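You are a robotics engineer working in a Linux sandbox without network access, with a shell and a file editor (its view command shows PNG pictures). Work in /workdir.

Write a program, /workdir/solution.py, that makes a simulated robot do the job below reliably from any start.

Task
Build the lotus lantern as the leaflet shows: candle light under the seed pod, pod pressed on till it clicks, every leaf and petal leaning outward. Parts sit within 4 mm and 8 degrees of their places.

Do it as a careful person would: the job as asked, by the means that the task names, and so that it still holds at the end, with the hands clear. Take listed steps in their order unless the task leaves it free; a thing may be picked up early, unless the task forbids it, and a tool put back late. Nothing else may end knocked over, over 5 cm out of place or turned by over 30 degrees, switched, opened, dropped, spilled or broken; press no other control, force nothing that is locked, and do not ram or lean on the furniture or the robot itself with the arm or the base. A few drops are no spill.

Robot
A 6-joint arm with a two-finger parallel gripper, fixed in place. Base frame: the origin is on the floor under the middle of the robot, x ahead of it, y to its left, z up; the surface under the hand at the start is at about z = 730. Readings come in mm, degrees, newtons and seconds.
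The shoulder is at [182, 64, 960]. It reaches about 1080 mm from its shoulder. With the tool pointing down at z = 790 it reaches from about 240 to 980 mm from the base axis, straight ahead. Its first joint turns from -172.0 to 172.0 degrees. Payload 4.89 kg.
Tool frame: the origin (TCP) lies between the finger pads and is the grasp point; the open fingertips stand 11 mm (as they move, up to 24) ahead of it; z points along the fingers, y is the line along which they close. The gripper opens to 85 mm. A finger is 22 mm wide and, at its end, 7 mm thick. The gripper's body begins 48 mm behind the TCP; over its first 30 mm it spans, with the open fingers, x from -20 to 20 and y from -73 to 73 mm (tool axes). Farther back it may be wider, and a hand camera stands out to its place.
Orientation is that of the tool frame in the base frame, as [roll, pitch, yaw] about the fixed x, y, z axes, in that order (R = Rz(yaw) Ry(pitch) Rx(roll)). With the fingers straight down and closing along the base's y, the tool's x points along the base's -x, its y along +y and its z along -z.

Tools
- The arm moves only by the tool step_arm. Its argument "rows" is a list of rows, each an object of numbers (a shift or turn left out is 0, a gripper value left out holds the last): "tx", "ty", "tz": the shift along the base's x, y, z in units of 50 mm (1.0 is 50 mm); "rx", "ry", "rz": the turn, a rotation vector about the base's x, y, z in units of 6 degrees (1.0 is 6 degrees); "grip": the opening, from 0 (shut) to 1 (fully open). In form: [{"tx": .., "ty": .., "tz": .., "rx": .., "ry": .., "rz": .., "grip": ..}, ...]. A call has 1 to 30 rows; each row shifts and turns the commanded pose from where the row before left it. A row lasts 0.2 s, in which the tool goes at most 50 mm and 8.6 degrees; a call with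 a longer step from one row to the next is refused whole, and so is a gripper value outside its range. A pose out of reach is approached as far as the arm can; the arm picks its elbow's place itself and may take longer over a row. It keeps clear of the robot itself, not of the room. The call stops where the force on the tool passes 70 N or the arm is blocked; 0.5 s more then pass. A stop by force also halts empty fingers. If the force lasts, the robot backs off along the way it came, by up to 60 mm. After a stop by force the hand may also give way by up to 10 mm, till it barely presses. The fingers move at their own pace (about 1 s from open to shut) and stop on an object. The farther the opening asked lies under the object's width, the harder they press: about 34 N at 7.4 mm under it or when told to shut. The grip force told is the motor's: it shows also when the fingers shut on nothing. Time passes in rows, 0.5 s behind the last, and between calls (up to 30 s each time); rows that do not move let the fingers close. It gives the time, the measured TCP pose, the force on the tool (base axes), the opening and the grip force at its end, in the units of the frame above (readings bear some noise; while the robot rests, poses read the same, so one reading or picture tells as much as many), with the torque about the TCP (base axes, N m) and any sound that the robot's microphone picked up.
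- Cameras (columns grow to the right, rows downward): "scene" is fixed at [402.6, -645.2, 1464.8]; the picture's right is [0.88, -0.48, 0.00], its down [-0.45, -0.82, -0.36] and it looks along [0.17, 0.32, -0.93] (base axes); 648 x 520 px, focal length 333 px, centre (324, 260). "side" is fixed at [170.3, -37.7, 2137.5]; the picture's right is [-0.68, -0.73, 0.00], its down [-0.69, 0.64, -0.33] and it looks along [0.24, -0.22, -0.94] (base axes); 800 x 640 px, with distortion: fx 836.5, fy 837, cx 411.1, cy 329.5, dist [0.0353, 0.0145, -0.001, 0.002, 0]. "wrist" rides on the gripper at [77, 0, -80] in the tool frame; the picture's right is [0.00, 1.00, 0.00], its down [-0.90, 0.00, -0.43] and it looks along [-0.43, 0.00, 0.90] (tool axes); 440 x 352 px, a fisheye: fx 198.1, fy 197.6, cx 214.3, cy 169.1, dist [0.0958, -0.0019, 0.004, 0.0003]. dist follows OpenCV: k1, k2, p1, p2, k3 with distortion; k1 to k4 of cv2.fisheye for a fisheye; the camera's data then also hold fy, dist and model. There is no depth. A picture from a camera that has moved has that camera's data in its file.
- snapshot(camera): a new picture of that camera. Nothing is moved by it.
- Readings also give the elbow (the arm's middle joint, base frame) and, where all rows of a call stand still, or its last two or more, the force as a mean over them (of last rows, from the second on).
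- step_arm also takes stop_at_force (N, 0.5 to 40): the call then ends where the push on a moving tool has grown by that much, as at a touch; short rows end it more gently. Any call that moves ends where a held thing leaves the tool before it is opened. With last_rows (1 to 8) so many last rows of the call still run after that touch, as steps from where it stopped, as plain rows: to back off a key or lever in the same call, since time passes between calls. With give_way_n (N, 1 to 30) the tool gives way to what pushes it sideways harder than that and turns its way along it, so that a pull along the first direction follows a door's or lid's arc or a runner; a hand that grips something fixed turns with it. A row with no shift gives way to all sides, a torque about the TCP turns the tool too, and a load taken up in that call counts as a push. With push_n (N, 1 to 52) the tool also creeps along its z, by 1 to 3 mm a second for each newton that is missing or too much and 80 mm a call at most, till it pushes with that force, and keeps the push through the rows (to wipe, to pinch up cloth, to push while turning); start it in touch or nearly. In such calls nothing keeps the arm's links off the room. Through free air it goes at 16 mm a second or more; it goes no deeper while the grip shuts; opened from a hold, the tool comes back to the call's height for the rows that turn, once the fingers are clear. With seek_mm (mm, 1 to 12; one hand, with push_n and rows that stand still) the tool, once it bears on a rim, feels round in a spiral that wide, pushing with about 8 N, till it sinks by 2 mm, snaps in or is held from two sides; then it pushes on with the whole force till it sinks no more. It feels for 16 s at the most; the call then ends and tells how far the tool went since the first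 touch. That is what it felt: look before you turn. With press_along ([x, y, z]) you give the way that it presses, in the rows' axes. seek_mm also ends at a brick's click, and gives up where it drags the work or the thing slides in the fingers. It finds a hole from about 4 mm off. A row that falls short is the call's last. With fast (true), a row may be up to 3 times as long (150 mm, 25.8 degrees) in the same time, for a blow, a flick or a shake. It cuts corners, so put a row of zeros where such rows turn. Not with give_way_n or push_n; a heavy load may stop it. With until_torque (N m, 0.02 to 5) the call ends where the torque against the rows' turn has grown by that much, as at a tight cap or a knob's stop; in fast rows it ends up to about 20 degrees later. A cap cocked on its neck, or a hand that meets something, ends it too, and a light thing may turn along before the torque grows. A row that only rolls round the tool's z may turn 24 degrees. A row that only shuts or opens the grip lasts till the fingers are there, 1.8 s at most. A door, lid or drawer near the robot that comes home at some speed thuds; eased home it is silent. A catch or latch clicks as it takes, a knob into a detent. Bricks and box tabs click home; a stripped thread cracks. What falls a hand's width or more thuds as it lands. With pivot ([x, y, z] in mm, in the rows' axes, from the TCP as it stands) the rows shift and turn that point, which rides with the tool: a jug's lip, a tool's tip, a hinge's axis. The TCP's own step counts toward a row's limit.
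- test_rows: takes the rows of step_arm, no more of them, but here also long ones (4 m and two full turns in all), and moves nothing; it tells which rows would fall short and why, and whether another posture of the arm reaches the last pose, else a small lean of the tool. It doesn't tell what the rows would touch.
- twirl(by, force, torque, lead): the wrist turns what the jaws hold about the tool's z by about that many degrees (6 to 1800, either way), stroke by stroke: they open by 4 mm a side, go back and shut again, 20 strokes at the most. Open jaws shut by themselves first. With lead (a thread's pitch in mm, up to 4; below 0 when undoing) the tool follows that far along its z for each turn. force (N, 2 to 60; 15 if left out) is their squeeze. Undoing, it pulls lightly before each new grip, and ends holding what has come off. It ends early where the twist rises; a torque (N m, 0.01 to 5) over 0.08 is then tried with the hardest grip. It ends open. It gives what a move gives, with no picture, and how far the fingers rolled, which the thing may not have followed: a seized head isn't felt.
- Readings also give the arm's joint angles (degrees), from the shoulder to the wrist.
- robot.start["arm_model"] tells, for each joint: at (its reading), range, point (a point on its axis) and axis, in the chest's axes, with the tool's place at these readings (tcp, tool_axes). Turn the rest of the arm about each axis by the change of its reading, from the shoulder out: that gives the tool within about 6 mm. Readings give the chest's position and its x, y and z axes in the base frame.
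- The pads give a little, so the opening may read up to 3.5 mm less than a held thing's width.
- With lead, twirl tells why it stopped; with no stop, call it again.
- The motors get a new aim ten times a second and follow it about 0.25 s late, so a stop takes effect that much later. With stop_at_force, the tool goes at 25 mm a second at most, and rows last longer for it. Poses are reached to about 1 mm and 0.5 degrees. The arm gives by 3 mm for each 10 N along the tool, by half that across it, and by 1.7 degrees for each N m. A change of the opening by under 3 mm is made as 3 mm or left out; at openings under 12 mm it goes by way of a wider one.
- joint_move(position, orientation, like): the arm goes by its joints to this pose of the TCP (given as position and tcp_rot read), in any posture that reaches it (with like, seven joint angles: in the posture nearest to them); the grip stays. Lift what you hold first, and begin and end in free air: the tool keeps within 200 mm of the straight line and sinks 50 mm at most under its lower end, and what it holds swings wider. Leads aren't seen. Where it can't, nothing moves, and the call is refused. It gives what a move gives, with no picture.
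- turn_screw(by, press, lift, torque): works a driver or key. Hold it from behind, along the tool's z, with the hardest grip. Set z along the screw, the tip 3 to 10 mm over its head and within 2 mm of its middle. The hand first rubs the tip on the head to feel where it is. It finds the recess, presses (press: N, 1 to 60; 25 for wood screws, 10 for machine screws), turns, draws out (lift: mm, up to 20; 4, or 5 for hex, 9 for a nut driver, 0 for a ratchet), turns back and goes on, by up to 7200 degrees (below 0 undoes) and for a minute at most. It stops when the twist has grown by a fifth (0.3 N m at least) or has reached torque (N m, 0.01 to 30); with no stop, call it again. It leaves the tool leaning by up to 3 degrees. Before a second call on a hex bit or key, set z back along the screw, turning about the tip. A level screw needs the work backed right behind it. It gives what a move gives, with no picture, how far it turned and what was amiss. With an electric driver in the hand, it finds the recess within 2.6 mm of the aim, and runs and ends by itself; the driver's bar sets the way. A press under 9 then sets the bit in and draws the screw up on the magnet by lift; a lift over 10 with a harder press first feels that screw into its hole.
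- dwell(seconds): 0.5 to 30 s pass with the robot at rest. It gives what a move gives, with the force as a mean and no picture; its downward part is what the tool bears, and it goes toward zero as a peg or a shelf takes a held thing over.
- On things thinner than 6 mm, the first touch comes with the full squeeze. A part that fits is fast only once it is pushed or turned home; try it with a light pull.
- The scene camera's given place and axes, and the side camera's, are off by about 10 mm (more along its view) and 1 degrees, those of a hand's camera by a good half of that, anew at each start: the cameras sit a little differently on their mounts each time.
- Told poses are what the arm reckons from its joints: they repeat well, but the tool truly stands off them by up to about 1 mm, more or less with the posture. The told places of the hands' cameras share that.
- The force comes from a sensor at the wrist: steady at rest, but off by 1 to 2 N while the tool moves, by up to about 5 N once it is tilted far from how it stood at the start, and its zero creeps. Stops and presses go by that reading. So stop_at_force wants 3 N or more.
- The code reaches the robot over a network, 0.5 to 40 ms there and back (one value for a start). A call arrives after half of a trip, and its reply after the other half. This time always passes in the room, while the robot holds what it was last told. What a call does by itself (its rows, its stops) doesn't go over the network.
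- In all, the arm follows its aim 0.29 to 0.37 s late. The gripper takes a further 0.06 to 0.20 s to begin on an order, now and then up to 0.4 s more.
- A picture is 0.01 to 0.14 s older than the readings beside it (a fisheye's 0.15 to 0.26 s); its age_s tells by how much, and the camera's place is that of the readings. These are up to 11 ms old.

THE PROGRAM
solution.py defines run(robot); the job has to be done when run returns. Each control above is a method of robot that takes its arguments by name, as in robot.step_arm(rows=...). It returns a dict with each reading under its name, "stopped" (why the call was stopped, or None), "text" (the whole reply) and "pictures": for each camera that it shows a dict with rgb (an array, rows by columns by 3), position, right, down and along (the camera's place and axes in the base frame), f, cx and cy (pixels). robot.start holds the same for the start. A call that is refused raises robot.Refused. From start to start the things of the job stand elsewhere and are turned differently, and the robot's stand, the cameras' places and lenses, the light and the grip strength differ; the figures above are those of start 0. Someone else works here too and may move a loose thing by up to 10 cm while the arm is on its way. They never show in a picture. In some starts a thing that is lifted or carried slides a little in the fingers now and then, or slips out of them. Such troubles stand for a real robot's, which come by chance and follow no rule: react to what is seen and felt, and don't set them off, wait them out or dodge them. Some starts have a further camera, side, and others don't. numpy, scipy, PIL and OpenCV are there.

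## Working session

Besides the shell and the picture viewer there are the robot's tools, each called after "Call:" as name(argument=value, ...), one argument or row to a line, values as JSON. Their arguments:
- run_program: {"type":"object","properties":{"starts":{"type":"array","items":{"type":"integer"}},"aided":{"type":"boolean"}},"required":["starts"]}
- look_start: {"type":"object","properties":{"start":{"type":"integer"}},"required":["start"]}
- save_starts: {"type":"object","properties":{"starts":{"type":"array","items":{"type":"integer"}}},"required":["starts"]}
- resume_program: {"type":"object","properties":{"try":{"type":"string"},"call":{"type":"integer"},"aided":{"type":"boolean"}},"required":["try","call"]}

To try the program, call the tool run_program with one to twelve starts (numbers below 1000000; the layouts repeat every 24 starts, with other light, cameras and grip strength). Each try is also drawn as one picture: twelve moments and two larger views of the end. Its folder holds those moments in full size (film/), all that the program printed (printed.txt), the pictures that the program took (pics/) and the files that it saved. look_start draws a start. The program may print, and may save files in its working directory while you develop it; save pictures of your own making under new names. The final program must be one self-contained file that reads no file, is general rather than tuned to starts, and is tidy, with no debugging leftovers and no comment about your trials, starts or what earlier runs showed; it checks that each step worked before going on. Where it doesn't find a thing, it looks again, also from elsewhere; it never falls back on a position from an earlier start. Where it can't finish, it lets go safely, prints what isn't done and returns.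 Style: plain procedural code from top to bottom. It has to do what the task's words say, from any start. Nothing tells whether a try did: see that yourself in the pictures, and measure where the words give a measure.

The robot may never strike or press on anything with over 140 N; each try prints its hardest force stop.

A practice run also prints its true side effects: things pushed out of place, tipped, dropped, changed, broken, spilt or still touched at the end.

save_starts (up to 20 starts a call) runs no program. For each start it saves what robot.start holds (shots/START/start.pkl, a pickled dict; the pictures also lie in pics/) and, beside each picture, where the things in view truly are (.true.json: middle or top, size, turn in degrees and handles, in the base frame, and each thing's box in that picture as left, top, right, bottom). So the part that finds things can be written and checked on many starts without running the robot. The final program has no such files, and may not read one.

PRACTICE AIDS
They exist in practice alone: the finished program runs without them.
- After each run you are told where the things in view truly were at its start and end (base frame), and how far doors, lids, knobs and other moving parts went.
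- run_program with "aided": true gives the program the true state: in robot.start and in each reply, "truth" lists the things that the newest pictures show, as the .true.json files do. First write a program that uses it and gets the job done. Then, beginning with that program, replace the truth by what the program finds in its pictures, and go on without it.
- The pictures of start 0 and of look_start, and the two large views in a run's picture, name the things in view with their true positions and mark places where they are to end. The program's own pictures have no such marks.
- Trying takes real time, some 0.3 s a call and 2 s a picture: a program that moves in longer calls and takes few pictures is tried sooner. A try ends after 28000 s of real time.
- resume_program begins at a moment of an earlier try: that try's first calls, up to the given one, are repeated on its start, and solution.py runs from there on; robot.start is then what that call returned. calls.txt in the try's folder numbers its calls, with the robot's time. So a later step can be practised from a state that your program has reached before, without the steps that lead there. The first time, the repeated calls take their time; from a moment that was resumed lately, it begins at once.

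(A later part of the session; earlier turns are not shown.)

```bash
cd /workdir; wc -l src/*.py; cat src/a_geometry.py src/b_arm.py src/c_shapes.py
```

```text
   106 src/a_geometry.py
   102 src/b_arm.py
   189 src/c_shapes.py
   162 src/d_vision.py
   337 src/e_find.py
   503 src/f_plan.py
   284 src/g_look.py
   432 src/h_work.py
  2115 total
"""Builds the lotus lantern: candle light, seed pod, four leaves, eight pink and six white petals.

Lengths are mm, angles degrees, forces N. A pose is a 4 x 4 matrix in the robot's base frame.
"""
import cv2
import numpy as np
from scipy.interpolate import CubicSpline
from scipy.spatial import Delaunay, cKDTree
from scipy.spatial.transform import Rotation
from scipy.special import softmax

UP = np.array([0.0, 0.0, 1.0])


# ---------------------------------------------------------------- poses

def shift(x=0.0, y=0.0, z=0.0):
    pose = np.eye(4)
    pose[:3, 3] = x, y, z
    return pose


def turn(x=0.0, y=0.0, z=0.0):
    """The turn about a rotation vector."""
    pose = np.eye(4)
    pose[:3, :3] = cv2.Rodrigues(np.radians([float(x), float(y), float(z)]))[0]
    return pose


def inverse(pose):
    return np.linalg.inv(pose)


def apply(pose, points):
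    return np.asarray(points, float) @ pose[:3, :3].T + pose[:3, 3]


def unit(vectors):
    return vectors / (np.linalg.norm(vectors, axis=-1, keepdims=True) + 1e-12)


def heading(vector):
    return np.degrees(np.arctan2(vector[1], vector[0]))


def turn_between(a, b):
    return np.degrees(cv2.Rodrigues(b[:3, :3] @ a[:3, :3].T)[0][:, 0])


def about(point, motion):
    """The motion, with its turn made about a point."""
    return shift(*point) @ motion @ shift(*-np.asarray(point, float))


def gap(a, b, points):
    """How far apart two poses put the same points, at the most."""
    return np.linalg.norm(apply(a, points) - apply(b, points), axis=-1).max()


def circle(radius, z, count):
    angle = np.arange(count) * 2 * np.pi / count
    return np.c_[radius * np.cos(angle), radius * np.sin(angle), np.full(count, float(z))]


def grid(*axes):
    return np.stack(np.meshgrid(*axes, indexing="ij"), -1).reshape(-1, len(axes)).astype(float)


# ---------------------------------------------------------------- cameras

def make_view(picture):
    """A picture with its camera's pose; the camera's x is right, y down and z along the view."""
    pose = shift(*picture["position"])
    pose[:3, :3] = Rotation.from_matrix(np.c_[picture["right"], picture["down"], picture["along"]]).as_matrix()
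    return {"rgb": np.asarray(picture["rgb"]), "pose": pose, "dist": picture.get("dist"),
            "fisheye": picture.get("model") == "fisheye",
            "focal": (float(picture["f"]), float(picture.get("fy", picture["f"]))),
            "centre": (float(picture["cx"]), float(picture["cy"]))}


def project(view, points, pose=None):
    """Pixels (column, row) of points in the base frame."""
    pose = (view["pose"] if pose is None else pose).astype(points.dtype)
    x, y, depth = pose[:3, :3].T @ (points.reshape(-1, 3).T - pose[:3, 3:])
    radius, k = np.sqrt(x * x + y * y) + 1e-6, view["dist"]
    if view["fisheye"]:
        angle = np.arctan2(radius, depth)
        a2 = angle * angle
        scale = angle * (1 + a2 * (k[0] + a2 * (k[1] + a2 * (k[2] + a2 * k[3])))) / radius
    else:
        scale = 1 / np.maximum(depth, 1.0)
        if k is not None:
            r2 = np.minimum((radius * scale) ** 2, 2.0)
            scale = scale * (1 + r2 * (k[0] + r2 * (k[1] + r2 * k[4])))
    pixels = [flat * scale * focal + centre for flat, focal, centre in zip((x, y), view["focal"], view["centre"])]
    return np.stack(pixels, -1).reshape(points.shape[:-1] + (2,))


def sample(image, pixels):
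    """The image's values at pixels, zero outside it."""
    flat = np.clip(pixels.reshape(-1, 2), -9, 9999).astype(np.float32)
    count = len(flat)
    padded = np.zeros((-(-count // 512) * 512 or 512, 2), np.float32)
    padded[:count] = flat
    values = cv2.remap(image, padded.reshape(-1, 512, 2), None, cv2.INTER_LINEAR)
    return values.reshape((-1,) + image.shape[2:])[:count].reshape(pixels.shape[:-1] + image.shape[2:])


# ---------------------------------------------------------------- arm

AXIS = np.array([60.0, 0.0, 960.0])  # where the axes of the first two joints meet
UPPER_ARM, FOREARM, SIDESTEP, WRIST, HAND = 425.0, 392.2, 134.0, 100.0, 242.0
JOINT_LOW = np.array([-165.0, -60.0, 6.0, -60.0, 20.0, -177.0])
JOINT_HIGH = np.array([165.0, 105.0, 150.0, 195.0, 160.0, 177.0])
# For angles of the first joint, the least angle of the second that keeps the elbow clear of the robot's body.
BODY = (-125, -105, -103, 10, 35, 50, 72, 100, 140), (60, 35, -60, -60, -21, -17, -17, -7, 30)


def posture(tools):
    """For tool poses: the joint angles, their least room to the limits, and the bends of the arm."""
    along, centre = tools[..., :3, 2], tools[..., :3, 3] - HAND * tools[..., :3, 2] - AXIS
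    spread = np.hypot(centre[..., 0], centre[..., 1])
    q1 = np.arctan2(centre[..., 1], centre[..., 0]) - np.arcsin(SIDESTEP / np.maximum(spread, SIDESTEP))
    out = np.stack([np.cos(q1), np.sin(q1), 0 * q1], -1)
    side = np.cross(UP, out)
    link = unit(np.cross(along, side))
    wrist = centre - WRIST * link
    far, high = (wrist * out).sum(-1), wrist[..., 2]
    q3 = np.arccos(np.clip((far ** 2 + high ** 2 - UPPER_ARM ** 2 - FOREARM ** 2) / (2 * UPPER_ARM * FOREARM), -1, 1))
    q2 = np.arctan2(far, high) - np.arctan2(FOREARM * np.sin(q3), UPPER_ARM + FOREARM * np.cos(q3))
    q4 = q2 + q3 + np.arctan2(link[..., 2], (link * out).sum(-1))
    q5 = np.arccos(np.clip((along * side).sum(-1), -1, 1))
    q6 = np.arctan2((link * tools[..., :3, 1]).sum(-1), -(link * tools[..., :3, 0]).sum(-1))
    angles = np.degrees(np.stack([q1, q2, q3, q4, q5, q6], -1))
    room = np.minimum.reduce([np.minimum(angles - JOINT_LOW, JOINT_HIGH - angles).min(-1), (spread - 230) / 5,
                              angles[..., 1] - np.interp(angles[..., 0], *BODY), 118 + np.degrees(0.3 * q4 - q3)])
    room = room - np.maximum(np.hypot(far, high) - UPPER_ARM - FOREARM, 0)
    elbow = UPPER_ARM * (out * np.sin(q2)[..., None] + UP * np.cos(q2)[..., None])
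    return angles, room, np.stack([elbow, wrist - SIDESTEP * side, wrist, centre], -2) + AXIS


def take_reading(job, reply):
    tool = shift(*reply["position"])
    tool[:3, :3] = Rotation.from_euler("xyz", reply["tcp_rot"], degrees=True).as_matrix()
    job.update(tool=tool, width=reply["gripper_width"], text=reply.get("text", ""),
               force=np.array(reply.get("mean force", reply["contact_force"]), float))


def send(job, poses, opening=None, rest=0, **options):
    """Moves through the poses, a row each. Tells whether all rows were carried out."""
    poses = list(poses)
    poses += [poses[-1] if poses else job["aim"]] * rest
    for first in range(0, len(poses), 30):
        aims, rows = [job["aim"]] + poses[first:first + 30], []
        for last, pose in zip(aims, aims[1:]):
            step = np.r_[(pose - last)[:3, 3] / 50, turn_between(last, pose) / 6]
            rows.append(dict(zip(("tx", "ty", "tz", "rx", "ry", "rz"), np.round(step, 6).tolist())))
        if opening is not None:
            job["opening"] = float(np.clip(opening, 0, 85))
            rows[0]["grip"] = job["opening"] / 85
        try:
            reply = job["robot"].step_arm(rows=rows, **options)
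        except job["robot"].Refused:
            return False
        job["aim"] = aims[-1]
        take_reading(job, reply)
        if reply["stopped"] or "out of reach" in reply["text"] or gap(job["aim"], job["tool"], circle(50, 0, 3)) > 25:
            job["aim"] = job["tool"]
            return False
    return True


def line(start, goal, step=30.0, swing=7.5):
    """Poses along the straight way to the goal."""
    way, twist = goal[:3, 3] - start[:3, 3], turn_between(start, goal)
    count = int(max(1, np.ceil(np.linalg.norm(way) / step), np.ceil(np.linalg.norm(twist) / swing)))
    return [shift(*way * k / count) @ about(start[:3, 3], turn(*twist * k / count)) @ start
            for k in range(1, count + 1)]


def sweep(start, goal, bow):
    """Poses along a way that bows to one side; the hand spins the way round that the wrist's last joint allows."""
    ends = []
    for pose in (start, goal):
        axis = np.cross(-UP, pose[:3, 2])
        lean = unit(axis) * np.degrees(np.arctan2(np.linalg.norm(axis), -pose[2, 2]))
        facing = heading((turn(*-lean) @ pose)[:3, 0])
        angles = posture(pose)[0]
        facing += 360 * np.round((angles[0] + 180 - angles[5] - facing) / 360)
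        ends.append(np.r_[pose[:3, 3], lean, facing])
    change = ends[1] - ends[0]
    count = int(max(1, np.ceil(np.linalg.norm(change[:3]) * np.hypot(1, np.pi * bow) / 46),
                    np.ceil(np.linalg.norm(change[3:]) / 8.2)))
    while True:
        values = np.linspace(*ends, count + 1)
        values[:, :3] += np.outer(bow * np.sin(np.linspace(0, np.pi, count + 1)), np.cross(UP, change[:3]))
        poses = [shift(*v[:3]) @ turn(*v[3:6]) @ turn(z=v[6]) @ turn(x=180) for v in values]
        if max(np.linalg.norm(turn_between(a, b)) for a, b in zip(poses, poses[1:])) < 8.5:
            return np.array(poses)
        count += 1


def move(job, goal, step=30.0, **options):
    return send(job, line(job["aim"], goal, step), **options)


def set_grip(job, opening):
    return send(job, [], opening=opening, rest=1)


# ---------------------------------------------------------------- shapes

TABLE = 729.7
SOCKET_DEPTH = 14.0
RING_TOP = 50.0  # the height of the ring in the base's middle; the candle goes into it and the pod over it
DEPTHS = {"candle": 10.0, "pod": 12.0, "green": SOCKET_DEPTH, "pink": SOCKET_DEPTH, "white": SOCKET_DEPTH}
SAG = 3.0  # how far a petal tips outward in its socket
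# The base's rings of sockets: count, radius, heading of the first, height of their mouths.
RINGS = {"green": (4, 78.0, 22.5, 30.0), "pink": (8, 56.0, 0.0, 42.0), "white": (6, 34.0, 30.0, 54.0)}
COUNTS = {"candle": 1, "pod": 1, "green": 4, "pink": 8, "white": 6}  # in the leaflet's order
RACKS = "pink rack", "white rack", "green rack"
TAB = (2.35, 6.85, 26.0)  # half its thickness, half its width, its length
WIRE = 0.8  # the radius of the wire round a blade
LEAFLET_HALF_WIDTH, LEAFLET_LENGTH, LEAFLET_LEAN = 211.0, 305.0, 30.0
STAND_TO_WALL = 1065.0  # the wall closes the bench at the end away from the other kit
TIERS = ((91.0, 15.0), (68.0, 28.0), (46.0, 40.0))


def finger_tip(width):
    """How far the fingertips stand ahead of the TCP."""
    return np.sqrt(56.8 ** 2 - (width / 2 - 5.4) ** 2) - 32.0


def hand_pieces(width):
    """One half of the hand as convex pieces: half their breadth along the tool's x, and their y-z outline."""
    y, z = width / 2, finger_tip(width)
    return [(11.0, np.array([(y, z), (y + 7, z), (y + 7, z - 38), (y, z - 38)])),
            (9.0, np.array([(y + 7, z - 6), (y + 13, z - 6), (y + 13, z - 38), (y + 7, z - 38)])),
            (10.5, np.array([(y + 7, z - 31), (y + 14, z - 31), (y + 29.5, z - 46), (y + 2, z - 46)])),
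            (19.5, np.array([(y + 3, z - 40), (y + 13, z - 42), (24, -82), (5, -76)])),
            (13.5, np.array([(y + 2, z - 45), (y + 27, z - 45), (y + 32, z - 50), (69 + y / 8, -84), (10, -88)])),
            (38.0, np.array([(0, -63), (22, -63), (42, -90), (42, -160), (0, -160)]))]


def corners(piece):
    half, outline = piece
    return np.vstack([np.c_[np.full(len(outline), x), outline] for x in (-half, half)])


def block(low, high, pitch):
    """Points on the faces of a box."""
    points = grid(*[np.linspace(a, b, int(np.ceil((b - a) / pitch)) + 1) for a, b in zip(low, high)])
    return points[(np.isclose(points, low) | np.isclose(points, high)).any(1)]


def drum(radius, low, high, pitch):
    """Points on the side and the top of an upright cylinder."""
    rings = [(radius, z) for z in np.linspace(low, high, int((high - low) / pitch) + 2)]
    rings += [(r, high) for r in np.arange(radius - pitch, 0, -pitch)]
    return np.vstack([circle(r, z, int(2 * np.pi * r / pitch) + 2) for r, z in rings])


def petal_shape(colour, root, lean, length, half_widths, rim_bow, rib_bow, rest_tilt):
    """A petal in its own frame: the origin at the tab's end, z up the tab, and leaning toward x."""
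    blade = shift(root[0], 0, root[1]) @ turn(y=lean)
    half_width = CubicSpline([0, .04, .12, .25, .42, .6, .78, .92, 1], half_widths + [0.3])

    def on_blade(along, across):
        along, across = np.broadcast_arrays(along, across)
        rim = 4 * along * (1 - along) * np.polyval(rim_bow, 2 * along - 1)
        rib = 4 * along * (1 - along) * np.polyval(rib_bow[:3], 2 * along - 1) + rib_bow[3]
        return apply(blade, np.stack([rib + (rim - rib) * across ** 2, across * half_width(along), along * length], -1))

    def curve(along, across):
        points = on_blade(along, across)
        tangents = unit(on_blade(along + 0.001, across) - points)
        outward = points - on_blade(along, across - np.copysign(0.1, across))
        return np.array([points, tangents, unit(np.cross(np.cross(tangents, outward), tangents))])

    fine = np.linspace(0, 1, 201)
    widest = fine[half_width(fine).argmax()]
    steps = np.linspace(0.17, 0.985, 24) ** 1.5
    rim = curve(np.r_[steps, steps], np.repeat([1.0, -1.0], 24))
    sheet = np.vstack([on_blade(along, np.linspace(-1, 1, int(half_width(along) / 1.6) + 2))
                       for along in np.linspace(0, 1, int(length / 2.8))])
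    skin = on_blade(*grid(np.linspace(0.2, 0.8, 4), [-0.5, 0.5]).T)
    tab = block((-TAB[0], -TAB[1], 0), TAB, 30)
    outward = np.repeat([(0, -1, 0), (0, 1, 0), (0, 0, -1)], [6, 6, 4], axis=0)
    face = np.vstack([grid(TAB[:1], [-TAB[1], TAB[1]], np.linspace(2, 20, 6)), grid(TAB[:1], [-4.5, -1.5, 1.5, 4.5], [0])])
    centre, middle = on_blade([widest, 0.47], 1.0) * (1, 0, 1)
    return {"centre": centre, "grip": centre, "width": 2 * half_width(widest) + 0.2, "rest": turn(y=rest_tilt),
            "overturned": turn(y=-90 - lean), "flips": [about(middle, turn(*180 * blade[:3, axis])) for axis in (2, 0, 1)],
            "blade": turn(y=lean), "rim": rim, "rib": curve(np.linspace(0.12, 0.9, 12), 0.0),
            "tab": np.array([face, np.cross((1, 0, 0), outward), outward]),
            "cloud": np.vstack([sheet, block(tab[0], TAB, 3.6)]), "hulls": [np.vstack([rim[0], sheet[::7]]), tab],
            "pattern": [(colour, 1.0, np.vstack([skin, (rim[0] - 3 * rim[2])[1::3]])),
                        (colour, -0.6, (rim[0] + 2.5 * rim[2])[2::3]),
                        ("edge", 0.5, np.vstack([rim[0][::4], on_blade(np.linspace(0.15, 0.85, 6), 0.0)])),
                        ("edge", -0.3, skin),
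                        ("pale", 0.3, grid([0], [-4, 4], [3, 11, 19])),
                        ("pale", -0.1, np.array([(0, 11, 6), (0, -11, 6), (0, 0, -5)]))]}


def round_shape(colour, body, top, grip_height):
    """A round part that stands on its frame's origin: a body and a top, each by its radius and the height of its end."""
    (radius, height), widest = body, max(body[0], top[0])
    return {"centre": height / 2 * UP, "grip": grip_height * UP, "width": 2 * widest, "rest": np.eye(4),
            "hulls": [np.vstack([circle(r, z, 36) for z in ends]) for r, *ends in ((*body, 0), (*top, height))],
            "cloud": np.vstack([drum(radius, 0, height, 3.0), drum(top[0], height, top[1], 2.7)]),
            "pattern": [(colour, 1.2, np.vstack([circle(0.72 * radius, share * height, 8) for share in (.1, .55, 1)])),
                        (colour, -0.8, np.vstack([circle(radius + 5, -2, 10), circle(widest + 5, grip_height + 6, 10)]))]}


def rack_shape(half_width, first, pitch, count, rows):
    sockets = grid(first + pitch * np.arange(count), rows, [0])
    cloud = [block((-142, -half_width, z), (142, half_width, z), pitch) for z, pitch in ((12, 2.8), (6, 6.0))]
    cloud += [socket + block((-5.7, -10.3, 12), (5.7, 10.3, 26), 3.6) for socket in sockets]
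    border = np.vstack([grid(np.linspace(-.9, .9, 8), [-1, 1], [1]), grid([-1, 1], [-.6, 0, .6], [1])])
    return {"centre": np.zeros(3), "cloud": np.vstack(cloud),
            "hulls": [socket + block((-5.7, -10.3, 12), (5.7, 10.3, 26), 30) for socket in sockets],
            "pattern": [("dark", 1.0, np.vstack([socket + grid([-3.5, 3.5], [-8, 8], [22]) for socket in sockets])),
                        ("dark", -0.5, np.vstack([socket + grid([-14, 14], [-17, 17], [16]) for socket in sockets])),
                        ("board", 1.0, border * (138, half_width - 4, 12)),
                        ("board", -1.0, border * (147, half_width + 5, 8))]}


def stand_shape():
    """The other kit's stand: two rails with three loose wire hoops on them."""
    def hoops(extra, pitch):
        return np.vstack([circle(r + extra, 32, int(6.3 * r / pitch)) + (x, 0, 0) for x, r in ((-79, 69), (-79, 40), (79, 56))])

    return {"centre": np.zeros(3),
            "cloud": np.vstack([block((-152, -31, 0), (152, 31, 34), 4.0), hoops(4, 2.5) + 2 * UP, hoops(4, 2.5) - 3 * UP]),
            "pattern": [("pale", 1.0, hoops(0, 16)), ("pale", -1.0, np.vstack([hoops(-8, 32), hoops(8, 32)]))]}


def leaflet_shape():
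    """A leaflet stands like a tent; its frame lies in the middle of its front edge, with x to the back."""
    half, face = LEAFLET_HALF_WIDTH, turn(y=LEAFLET_LEAN)
    front = apply(face, block((0, -half, 0), (0, half, LEAFLET_LENGTH), 6.0))
    sides = np.eye(4), shift(2 * front[:, 0].max()) @ turn(z=180)
    margins = [np.vstack([grid([0], np.linspace(-.9, .9, 14) * half, [inset]),
                          grid([0], [inset - half, half - inset], np.linspace(20, 140, 5))]) for inset in (4, 20, -4, -20)]
    return {"centre": np.zeros(3), "cloud": np.vstack([apply(side, front) for side in sides]),
            "hulls": [apply(side @ face, corner + block((0, 0, 0), (0, half / 3, 75), 40)) for side in sides
                      for corner in grid([0], np.arange(-3, 3) * half / 3, [0, 75, 150])],
            "pattern": [("white", 1.0, apply(face, np.vstack(margins[:2]))),
                        ("white", -1.0, apply(face, np.vstack(margins[2:])))]}


def seat(kind, number):
    """The place of a part in the lantern, in the frame of the lantern's base."""
    if kind not in RINGS:
        return shift(z=RING_TOP - DEPTHS[kind])
    count, radius, first, top = RINGS[kind]
    return turn(z=first + 360 * number / count) @ shift(radius, 0, top - SOCKET_DEPTH)


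def socket_edges():
    """Points on the edges of the base's golden rims, the way along them and the way out of the gold."""
    points, outward = [], []
    for kind, ring in RINGS.items():
        for number in range(ring[0]):
            mouth = seat(kind, number) @ shift(z=SOCKET_DEPTH)
            for x, y, sign in ((5.7, 10.25, 1), (2.85, 7.3, -1), (-5.7, -10.25, -1), (-2.85, -7.3, 1)):
                points.append(apply(mouth, [(x, -.6 * y, 0), (x, 0, 0), (x, .6 * y, 0), (-.3 * x, y, 0), (.3 * x, y, 0)]))
                outward.append(sign * mouth[:3, [0, 0, 0, 1, 1]].T)
    for radius, sign in ((15.5, 1), (11.4, -1)):
        points.append(circle(radius, RING_TOP, 24))
        outward.append(circle(sign, 0, 24))
    return np.vstack(points), np.cross(UP, np.vstack(outward)), np.vstack(outward)


def base_cloud():
    tiers = [drum(radius, top - 14, top, 3.6) for radius, top in TIERS] + [drum(15.5, 40, RING_TOP, 3.6)]
    socket = block((-5.7, -10.3, 0), (5.7, 10.3, SOCKET_DEPTH), 3.6)
    return np.vstack(tiers + [apply(seat(kind, k), socket) for kind in RINGS for k in range(RINGS[kind][0])])


SOCKET_EDGES = socket_edges()
SHAPES = {
    "green": petal_shape("green", (-0.75, 26.2), 63.65, 64.84, [5.08, 9.63, 15.8, 22.67, 27.52, 26.96, 20.09, 9.93],
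                         [-0.69, -0.4, -1.94], [-0.64, -0.7, 2.48, 1.38], 43.0),
    "pink": petal_shape("pink", (-1.35, 25.9), 39.08, 85.47, [4.94, 11.09, 18.15, 24.3, 27.26, 25.1, 17.97, 8.77],
                        [-0.88, 0.46, 3.77], [-0.87, -0.93, 7.34, 2.19], 58.0),
    "white": petal_shape("white", (-1.6, 25.5), 18.93, 76.06, [4.91, 9.32, 14.29, 18.62, 20.61, 19.04, 13.79, 6.8],
                         [-0.94, 0.23, 4.93], [0.35, -0.6, 8.07, 1.19], 72.0),
    "candle": round_shape("red", (11.1, 25.3), (2.8, 39.0), 22.0),
    "pod": round_shape("yellow", (18.5, 49.0), (22.3, 56.0), 53.0),
    "base": {"centre": np.zeros(3), "cloud": base_cloud()},
    "leaflet": leaflet_shape(),
    "stand": stand_shape(),
    "wall": {"centre": np.zeros(3), "cloud": block((-520, 0, 0), (400, 0, 560), 8.0)},
    "pink rack": rack_shape(70, -115, 72.0, 4, [-40, 40]),
    "white rack": rack_shape(28, -122, 49.3, 6, [0]),
    "green rack": rack_shape(30, -116, 70.0, 4, [0]),
}
```

```bash
cd /workdir; cat src/h_work.py
```

```text
# ---------------------------------------------------------------- handling parts

GUARD = 7.0  # a push that ends a careful move
SQUEEZE = 15.0  # how far under a part's width the fingers are told to shut
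# Where to try, in turn, when a petal doesn't go in: outward and sideways.
SEARCH = ((0, 0), (2.2, 0), (-2.2, 0), (0, 2.2), (0, -2.2))


def holding(job):
    return job["width"] > job["opening"] + 2


def lower(job, goal, slow):
    """Moves to the goal, carefully for the last stretch. Tells whether it got there."""
    way = (job["aim"] - goal)[:3, 3]
    if np.linalg.norm(way) > slow and not move(job, shift(*slow * unit(way)) @ goal, 14):
        return False
    return move(job, goal, 2.5, stop_at_force=GUARD) or np.linalg.norm((job["tool"] - goal)[:3, 3]) < 2.5


def let_go(job, opening, way=UP):
    """Opens the fingers and draws them away from the part."""
    set_grip(job, opening)
    job["load"], way = None, way_off(job["aim"], way)
    clear = shift(*20 * way) @ job["aim"]
    send(job, line(job["aim"], clear, 5) + line(clear, shift(*(HOVER - 20) * way) @ clear, 14), rest=2)


def approach(job, part, plan):
    """Brings the hand over a part and looks once more. Gives the tool's pose at the part, or None if that has gone."""
    way = UP if plan["purpose"] == "push" else way_off(plan["tool"], plan["way"])
    if not travel(job, shift(*HOVER * way) @ plan["tool"], plan["opening"]):
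        return None
    seen = second_look(job, [look(job)], part, prior=np.diag([1.5, 1.5, 30, 30, 30, 1]))
    if seen["quality"] < 0.3:
        return plan["tool"] if seen["shown"] < 0.3 and part.get("merit", SURE) >= SURE else None
    return shift(*seen["centre"] - part["centre"]) @ plan["tool"]


def push(job, tool, path):
    """Sets the shut fingertips down beside a petal and moves them along a path, until they meet something heavier."""
    move(job, shift(z=14) @ tool, 14, rest=3)
    zero = job["force"]
    for height in (11, 8, 5.5, 3.5, 2, 1, 0):
        move(job, shift(z=height) @ tool, rest=2)
        load = job["force"][2] - zero[2]
        if load > 1.5:
            height += load / 3
            break
    if height < 4:
        for last, stop in zip(path, path[1:]):
            move(job, shift(*stop + height * UP) @ tool, 6, rest=2)
            if np.linalg.norm((job["force"] - zero)[:2]) > 1.6:
                break
        move(job, shift(*last - stop) @ job["aim"])
    move(job, shift(z=HOVER) @ job["aim"], 10, rest=2)


def drag(job, tool, path):
    """Presses the shut fingertips lightly on a petal and draws it along a path, until it is held back."""
    move(job, shift(z=6) @ tool, 14, rest=4)
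    zero, height, stops = job["force"], 1.0, list(path)
    while stops and height > -11 and move(job, shift(*stops[0] + height * UP) @ tool, 6, rest=2):
        force = job["force"] - zero
        if np.linalg.norm(force[:2]) > 5:
            break
        height += np.clip(force[2] / 5 - 0.8, -0.8, 2)
        if force[2] > 2:
            stops.pop(0)
    move(job, shift(z=HOVER) @ job["aim"], 10, rest=2)


def take(job, part, plan, tool):
    """Picks a part up. Tells whether the hand holds it well enough for the purpose."""
    fitting, way = plan["purpose"] == "fit", plan["way"]
    if lower(job, tool, 16):
        set_grip(job, plan["width"] - SQUEEZE)
        if holding(job) and abs(job["width"] - plan["width"]) < (3.5 if fitting else 8):
            job["load"] = part["kind"], inverse(job["tool"]) @ tool @ plan["held"]
            free = move(job, shift(*18 * way) @ tool, 3, stop_at_force=GUARD + 3)
            if free and move(job, shift(*HOVER * way) @ tool, 14, rest=2):
                if holding(job) and (see_load(job, look(job)) > 0.4 or not fitting or part["kind"] not in RINGS):
                    job["parts"] = [other for other in job["parts"] if other is not part]
                    note_tall_things(job)
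                    return True
            if holding(job):
                lower(job, shift(*2 * way) @ tool, 40)
    let_go(job, plan["opening"], way)
    return False


def choose_rest(job, part):
    """Where to lay the held part, and the opening to let it go: on a free spot of the bench, or else back where it was."""
    for goals, extras in handy_poses(job, part):
        choice = choose_goal(job, goals, extras)
        if choice:
            return goals[choice[0]], choice[1]
    return part["pose"], job["width"] + 10


def put_down(job, part):
    """Lays the held part down. Where the arm doesn't get to the chosen spot, it tries another."""
    for _ in range(3):
        goal, opening = choose_rest(job, part)
        there = travel(job, shift(z=HOVER) @ goal @ inverse(job["load"][1]))
        if there or not holding(job):
            break
        job["tried"].append(goal @ inverse(job["load"][1]))
    if holding(job):
        known, cloud = there and see_load(job, look(job), 0.15) > 0.4, SHAPES[part["kind"]]["cloud"]
        lowest = np.vstack([apply(job["aim"] @ job["load"][1], cloud), finger_ends(job["aim"], np.array(job["width"]))])[:, 2].min()
        lower(job, shift(z=apply(goal, cloud)[:, 2].min() + 1.5 - lowest) @ job["aim"], 10 if known else np.inf)
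    if holding(job):
        job["parts"].append(thing(part["kind"], job["tool"] @ job["load"][1]))
        note_tall_things(job)
    let_go(job, opening)


def seat_poses(job, kind):
    """The free places for a kind of part in the lantern: their numbers, their poses and their costs.

    The places in line with the arm are the hardest to get at, above all on its side. They cost least, to be filled first.
    """
    free = [(number, spin) for number in free_seats(job, kind) for spin in ([0] if kind in RINGS else range(0, 360, 30))]
    poses = np.reshape([job["base"] @ seat(kind, number) @ turn(z=spin) for number, spin in free], (-1, 4, 4))
    toward = poses[:, :3, 0] @ unit((AXIS - job["base"][:3, 3]) * (1, 1, 0)) * (kind in RINGS)
    return [number for number, _ in free], poses, 3 - 2.5 * toward ** 4 - 0.5 * toward ** 3


def held_back(job, way, zero):
    """Whether something holds the part back when the hand takes it a little that way."""
    start = job["aim"]
    for step in np.arange(1.0, 4.6, 0.7):
        move(job, shift(*step * way) @ start, rest=2)
        if (zero - job["force"]) @ way > 1.2:
            return move(job, start)
    move(job, start)
    return False


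def tap_around(job, zero):
    """Taps a round part on the rim that it rests on, in a widening spiral. Tells whether it sank in."""
    start = shift(z=(job["force"][2] - zero[2] - 5) / 3.3) @ job["aim"]
    for count in range(1, 50):
        spot = shift(*apply(turn(z=137.5 * count), (0.42 * np.sqrt(count), 0, 0))) @ start
        if not send(job, [shift(z=3.5) @ job["aim"], shift(z=3.5) @ spot, shift(z=2.5) @ spot, spot], rest=3):
            break
        if job["force"][2] - zero[2] < 1.5:
            return True
    return False


def press_home(job, kind, home):
    """Feels the held part down into its place, step by step. Tells whether it is all the way in."""
    depth = DEPTHS[kind]
    move(job, shift(z=depth + 2.5) @ home, 4, rest=3)
    zero, height, aside, tapped = job["force"], depth + 2.0, np.zeros(2), False
    while True:
        left, force = job["tool"][2, 3] - home[2, 3], job["force"] - zero
        clicked = kind == "pod" and ("snap" in job["text"] or "click" in job["text"])
        at_mouth, on_the_way, at_bottom = (7, 30, 30) if kind == "pod" else (3, 12, 5)
        if kind not in RINGS and abs(left - depth) < 3 and force[2] > at_mouth and not tapped:
            tapped = True
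            if not tap_around(job, zero):
                return False
            *aside, height = (job["aim"] - home)[:3, 3]
        elif clicked or force[2] > (at_mouth if left > depth - 4 else on_the_way if left > 1.5 else at_bottom):
            break
        if left < -7 or height < -25 or not holding(job):
            return False
        height -= 2.6 if 4 < left < depth - 4 and force[2] < 4 else 1.3
        aside = aside + 0.08 * np.clip(force[:2], -6, 6) * (np.abs(force[:2]) > 1.5)
        move(job, shift(*aside, height) @ home, rest=2)
    move(job, shift(z=max(force[2] - 2, 0) / 3.5) @ job["aim"])
    if clicked or left > 3.5 or kind == "candle":
        return clicked or left < 3.5
    return held_back(job, UP if kind == "pod" else 0.5 * UP + (job["tool"] @ job["load"][1])[:3, 1], zero)


def insert(job, goal):
    """Brings the held part to its place, looking before each try. Tells whether it is home."""
    kind, place = job["load"][0], inverse(job["base"]) @ goal

    def tool_at(height, x=0.0, y=0.0):
        return shift(z=height) @ job["base"] @ place @ shift(x, y) @ inverse(job["load"][1])

    for _ in range(3):
        if not travel(job, tool_at(HOVER)):
            return False
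        view = look(job)
        if see_load(job, view, 0.22) < 0.3 and kind in RINGS:
            return False
        if track_base(job, [view]):
            break
        if not find_base_again(job):
            return False
    for x, y in SEARCH if kind in RINGS else SEARCH[:1]:
        over = tool_at(DEPTHS[kind] + 7)
        if arm_room(job, over) < 0 or not move(job, over, 10, rest=2):
            return False
        view = look(job)
        if kind in RINGS:
            see_load(job, view, 0.36 if kind == "white" else 0.15)
        track_base(job, [view])
        if press_home(job, kind, tool_at(0, x, y)):
            return True
        if not holding(job):
            return False
        move(job, shift(z=over[2, 3] - job["aim"][2, 3]) @ job["aim"], 4)
    return False


def fit_load(job, part):
    """Puts the held part in a free place of the lantern, or else back on the bench. Tells whether it is in."""
    kind = part["kind"]
    numbers, goals, costs = seat_poses(job, kind)
    choice = choose_goal(job, goals, costs)
    if choice and insert(job, goals[choice[0]]):
        let_go(job, choice[1])
        job["parts"] += lantern(job, [(kind, numbers[choice[0]])])
        note_tall_things(job)
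        return True
    if choice:
        job["tried"].append(goals[choice[0]] @ inverse(job["load"][1]))
        move(job, shift(z=40) @ job["aim"], 8)
    if holding(job):
        put_down(job, part)
    job["load"] = None
    return False


def check_lantern(job):
    """Looks the lantern over; parts that are seen not to be in their places count as loose. Tells whether all are right."""
    middle = job["base"][:3, 3] + 60 * UP
    views = look_around(job, middle, 5, 0.6, 230)
    if not track_base(job, views):
        find_base_again(job)
    parts, right = loose_parts(job), True
    for part in job["parts"]:
        if "seat" in part:
            seen = second_look(job, views, part, prior=np.diag([2, 2, 2, 1.5, 1.5, 1.5]))
            plain = seen["quality"] > (0.7 if part["kind"] == "candle" else 0.3)
            if seen["shown"] < 0.35 or (plain and sits_right(job, seen, part["seat"])):
                parts.append(part)
            else:
                right = False
                if seen["quality"] > 0.3:
                    parts.append(seen)
    job["parts"] = parts
    if not right or len(parts) < sum(COUNTS.values()):
        update_parts(job, views, middle, (240, 240))
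    return right


# ---------------------------------------------------------------- the job

PATIENCE = 100  # how often parts may be handled without ending in the lantern


def in_the_way(job, part):
    """Whether a loose part lies where the finished lantern would cover it or make it hard to get at."""
    if "in the way" not in part:
        away = np.linalg.norm(part["cloud"][:, :2] - job["base"][:2, 3], axis=1).min()
        part["in the way"] = away < 135 or np.linalg.norm(part["centre"] - AXIS) > 1020
        if 135 <= away < 230:
            finished = lantern(job, [(kind, number) for kind in RINGS for number in range(COUNTS[kind])])
            plan = choose_carry(job, part, fixed_things(job) + finished)
            part["in the way"] = not plan or plan["cost"] > 5
    return part["in the way"]


def choose_hold(job, part, its_turn):
    """The way to take a part: to fit it straight away if that goes well enough, else to lay it ready. None if neither goes."""
    around, (_, goals, costs) = everything(job, part), seat_poses(job, part["kind"])
    direct = its_turn and next(ways_out(job, part, around), None) is UP
    fit = choose_grip(job, part, "fit", goals, around, UP, costs) if direct else None
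    if fit and fit["cost"] < EASY:
        return fit
    carry = choose_carry(job, part, around)
    return fit if fit and (not carry or fit["cost"] < max(carry["cost"] + 4, EASY + 1.5)) else carry


def neighbours(job, part, lifted):
    """The parts that lie close to a part or hinder its best grip: loose ones, and seated ones of the kinds to be lifted."""
    alone = dict(job, parts=[each for each in job["parts"] if "seat" in each and each["kind"] not in lifted])
    note_tall_things(alone)
    plan, found = choose_carry(alone, part, everything(alone, part)), []
    for other in job["parts"]:
        if other is part or ("seat" in other and other["kind"] not in lifted):
            continue
        room = spacing(part, other) - (8 if "seat" in other else 25)
        if plan:
            alone["tall"] = cKDTree(other["cloud"] * (other["cloud"][:, 2:] > TABLE + 25))
            room = min(room, hand_gap(plan["tool"], plan["opening"], other["cloud"]), arm_room(alone, plan["tool"]))
        if room < ROOM or covered(part["cloud"], [other], UP):
            found.append(other)
    return sorted(found, key=lambda other: "seat" in other)


def with_neighbours(job, group, lifted):
    """The parts of a group, and after them their neighbours."""
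    yield from group
    known = [id(part) for part in group]
    for other in (other for part in group for other in neighbours(job, part, lifted)):
        if id(other) not in known:
            known.append(id(other))
            yield other


def make_do(job, tasks):
    """The best of parts and plans when none is easy: a push that helps, else the least poor grip, else any push. Or None."""
    poor, pushes = [task for task in tasks if task[1]], []
    for part, _ in tasks:
        plan = choose_push(job, part, everything(job, part))
        if plan and plan["gain"] > 0.3:
            return part, plan
        if plan:
            pushes.append((part, plan))
    return min(poor, key=lambda task: task[1]["cost"], default=max(pushes, key=lambda task: task[1]["gain"], default=None))


def open_lantern(job, point):
    """The petal to take out of the lantern to get at a point, with its plan: of the ring fitted last, and near it. Or None."""
    for part in sorted(seated_petals(job), key=lambda part: (RINGS[part["kind"]][1], np.linalg.norm(part["centre"] - point))):
        plan = choose_carry(job, part, everything(job, part))
        if plan and plan["cost"] < 2 * EASY:
            return part, plan
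    return None


def next_task(job, kind):
    """The part to handle next and the plan for it, or None: first what is in the way, then the step's own parts.

    Where none of them is easy to take, their neighbours are cleared away. What is caught in the lantern is dug out.
    """
    loose = sorted(loose_parts(job), key=lambda part: np.linalg.norm(part["centre"] - job["focus"]))
    clutter = [part for part in loose if kind in RINGS and in_the_way(job, part)]
    clutter += [part for part in seated_petals(job) if kind in RINGS and RINGS[part["kind"]][1] < RINGS[kind][1]]
    for group in (clutter, [part for part in loose if part["kind"] == kind]):
        tasks = []
        for part in with_neighbours(job, group, [kind] if group is clutter else []):
            its_turn = part["kind"] == kind and (group is not clutter or all(other is part for other in clutter))
            plan = choose_hold(job, part, its_turn)
            if plan and plan["cost"] < EASY + 1 + (plan["purpose"] == "fit") + 0.7 * job["pushes"]:
                return part, plan
            tasks.append((part, plan))
        task = make_do(job, tasks)
        if group is clutter and seated_petals(job) and (not task or job["misses"] >= 3):
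            caught = [part for part in group if any("seat" in other for other in neighbours(job, part, RINGS))]
            task = caught and open_lantern(job, caught[0]["centre"]) or task
        if task and (group is not clutter or task[1]["purpose"] != "push" or job["pushes"] < 8):
            return task
        for part in group:
            part["in the way"] = False
    return None


def do_task(job, part, plan):
    """Carries a plan out; unless the part went into the lantern, looks where it ended."""
    centre, pushing = SHAPES[part["kind"]]["centre"], plan["purpose"] == "push"
    tool, place = approach(job, part, plan), part["centre"]
    taken = tool is not None and not pushing and take(job, part, plan, tool)
    job["pushes"] = job["pushes"] + 1 if pushing else 0
    job["misses"] = 0 if taken and "seat" not in part else job["misses"] + 1
    if tool is not None and pushing:
        (drag if plan["on top"] else push)(job, tool, plan["path"])
        job["tried"].append(part["pose"])
        place = apply(plan["end"], centre)
    elif taken:
        if plan["purpose"] == "carry":
            put_down(job, part)
        elif fit_load(job, part):
            return
        place = apply(job["tool"] @ plan["held"], centre)
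        place[2] = TABLE + (60 if np.linalg.norm(place[:2] - job["base"][:2, 3]) < 120 else 10)
    job["tried"].append(plan["tool"])
    inspect(job, place)
    if (taken and plan["purpose"] == "fit") or "seat" in part or on_lantern(job, part):
        check_lantern(job)


def search_lantern(job, point):
    """Takes petals out of the lantern until a part shows that was lost near a point. Tells whether it did."""
    count = len(job["parts"])
    while len(job["parts"]) <= count and len(job["tried"]) < PATIENCE and (task := open_lantern(job, point)):
        do_task(job, *task)
    return len(job["parts"]) > count


def build(job):
    """Works through the leaflet's steps, checking the lantern after each. Tells whether it is finished."""
    checked, surveys, total = [], 0, sum(COUNTS.values())
    expected, lost = total, None
    for _ in range(300):
        checked = [kind for kind in checked if not free_seats(job, kind)]
        kind = next((kind for kind in COUNTS if kind not in checked), None)
        if kind is None or len(job["tried"]) > PATIENCE or surveys > 9:
            return kind is None
        if not free_seats(job, kind):
            if check_lantern(job):
                checked.append(kind)
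            continue
        task, lost = (next_task(job, kind), lost) if len(job["parts"]) >= expected else (None, job["focus"])
        if task is None:
            surveys += 1
            survey(job, 60 * (surveys % 3))
            if len(job["parts"]) == expected < total and lost is not None and not search_lantern(job, lost):
                lost = None
        expected = len(job["parts"])
        if task and job["fresh"] and np.linalg.norm(task[0]["centre"] - job["focus"]) < 60:
            job["fresh"] = False
            do_task(job, *task)
        elif task:
            inspect(job, task[0]["centre"])
    return False


def run(robot):
    job = {"robot": robot, "load": None, "fixtures": [], "parts": [], "tried": [], "pushes": 0, "misses": 0,
           "fresh": False, "opening": 85.0, "floor": HIGH_FLOOR, "tall": cKDTree(np.zeros((1, 3)))}
    take_reading(job, robot.start)
    job["aim"], job["focus"] = job["tool"], job["tool"][:3, 3]
    job["eye"] = inverse(job["tool"]) @ make_view(robot.start["pictures"]["wrist"])["pose"]
    if not get_bearings(job):
        print("Not done: the lantern's base wasn't found.")
    elif build(job):
        print("The lantern is built.")
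    else:
        missing = [f"{len(free_seats(job, kind))} {kind}" for kind in COUNTS if free_seats(job, kind)]
        print("Not done. Parts still to be fitted:", ", ".join(missing))
```

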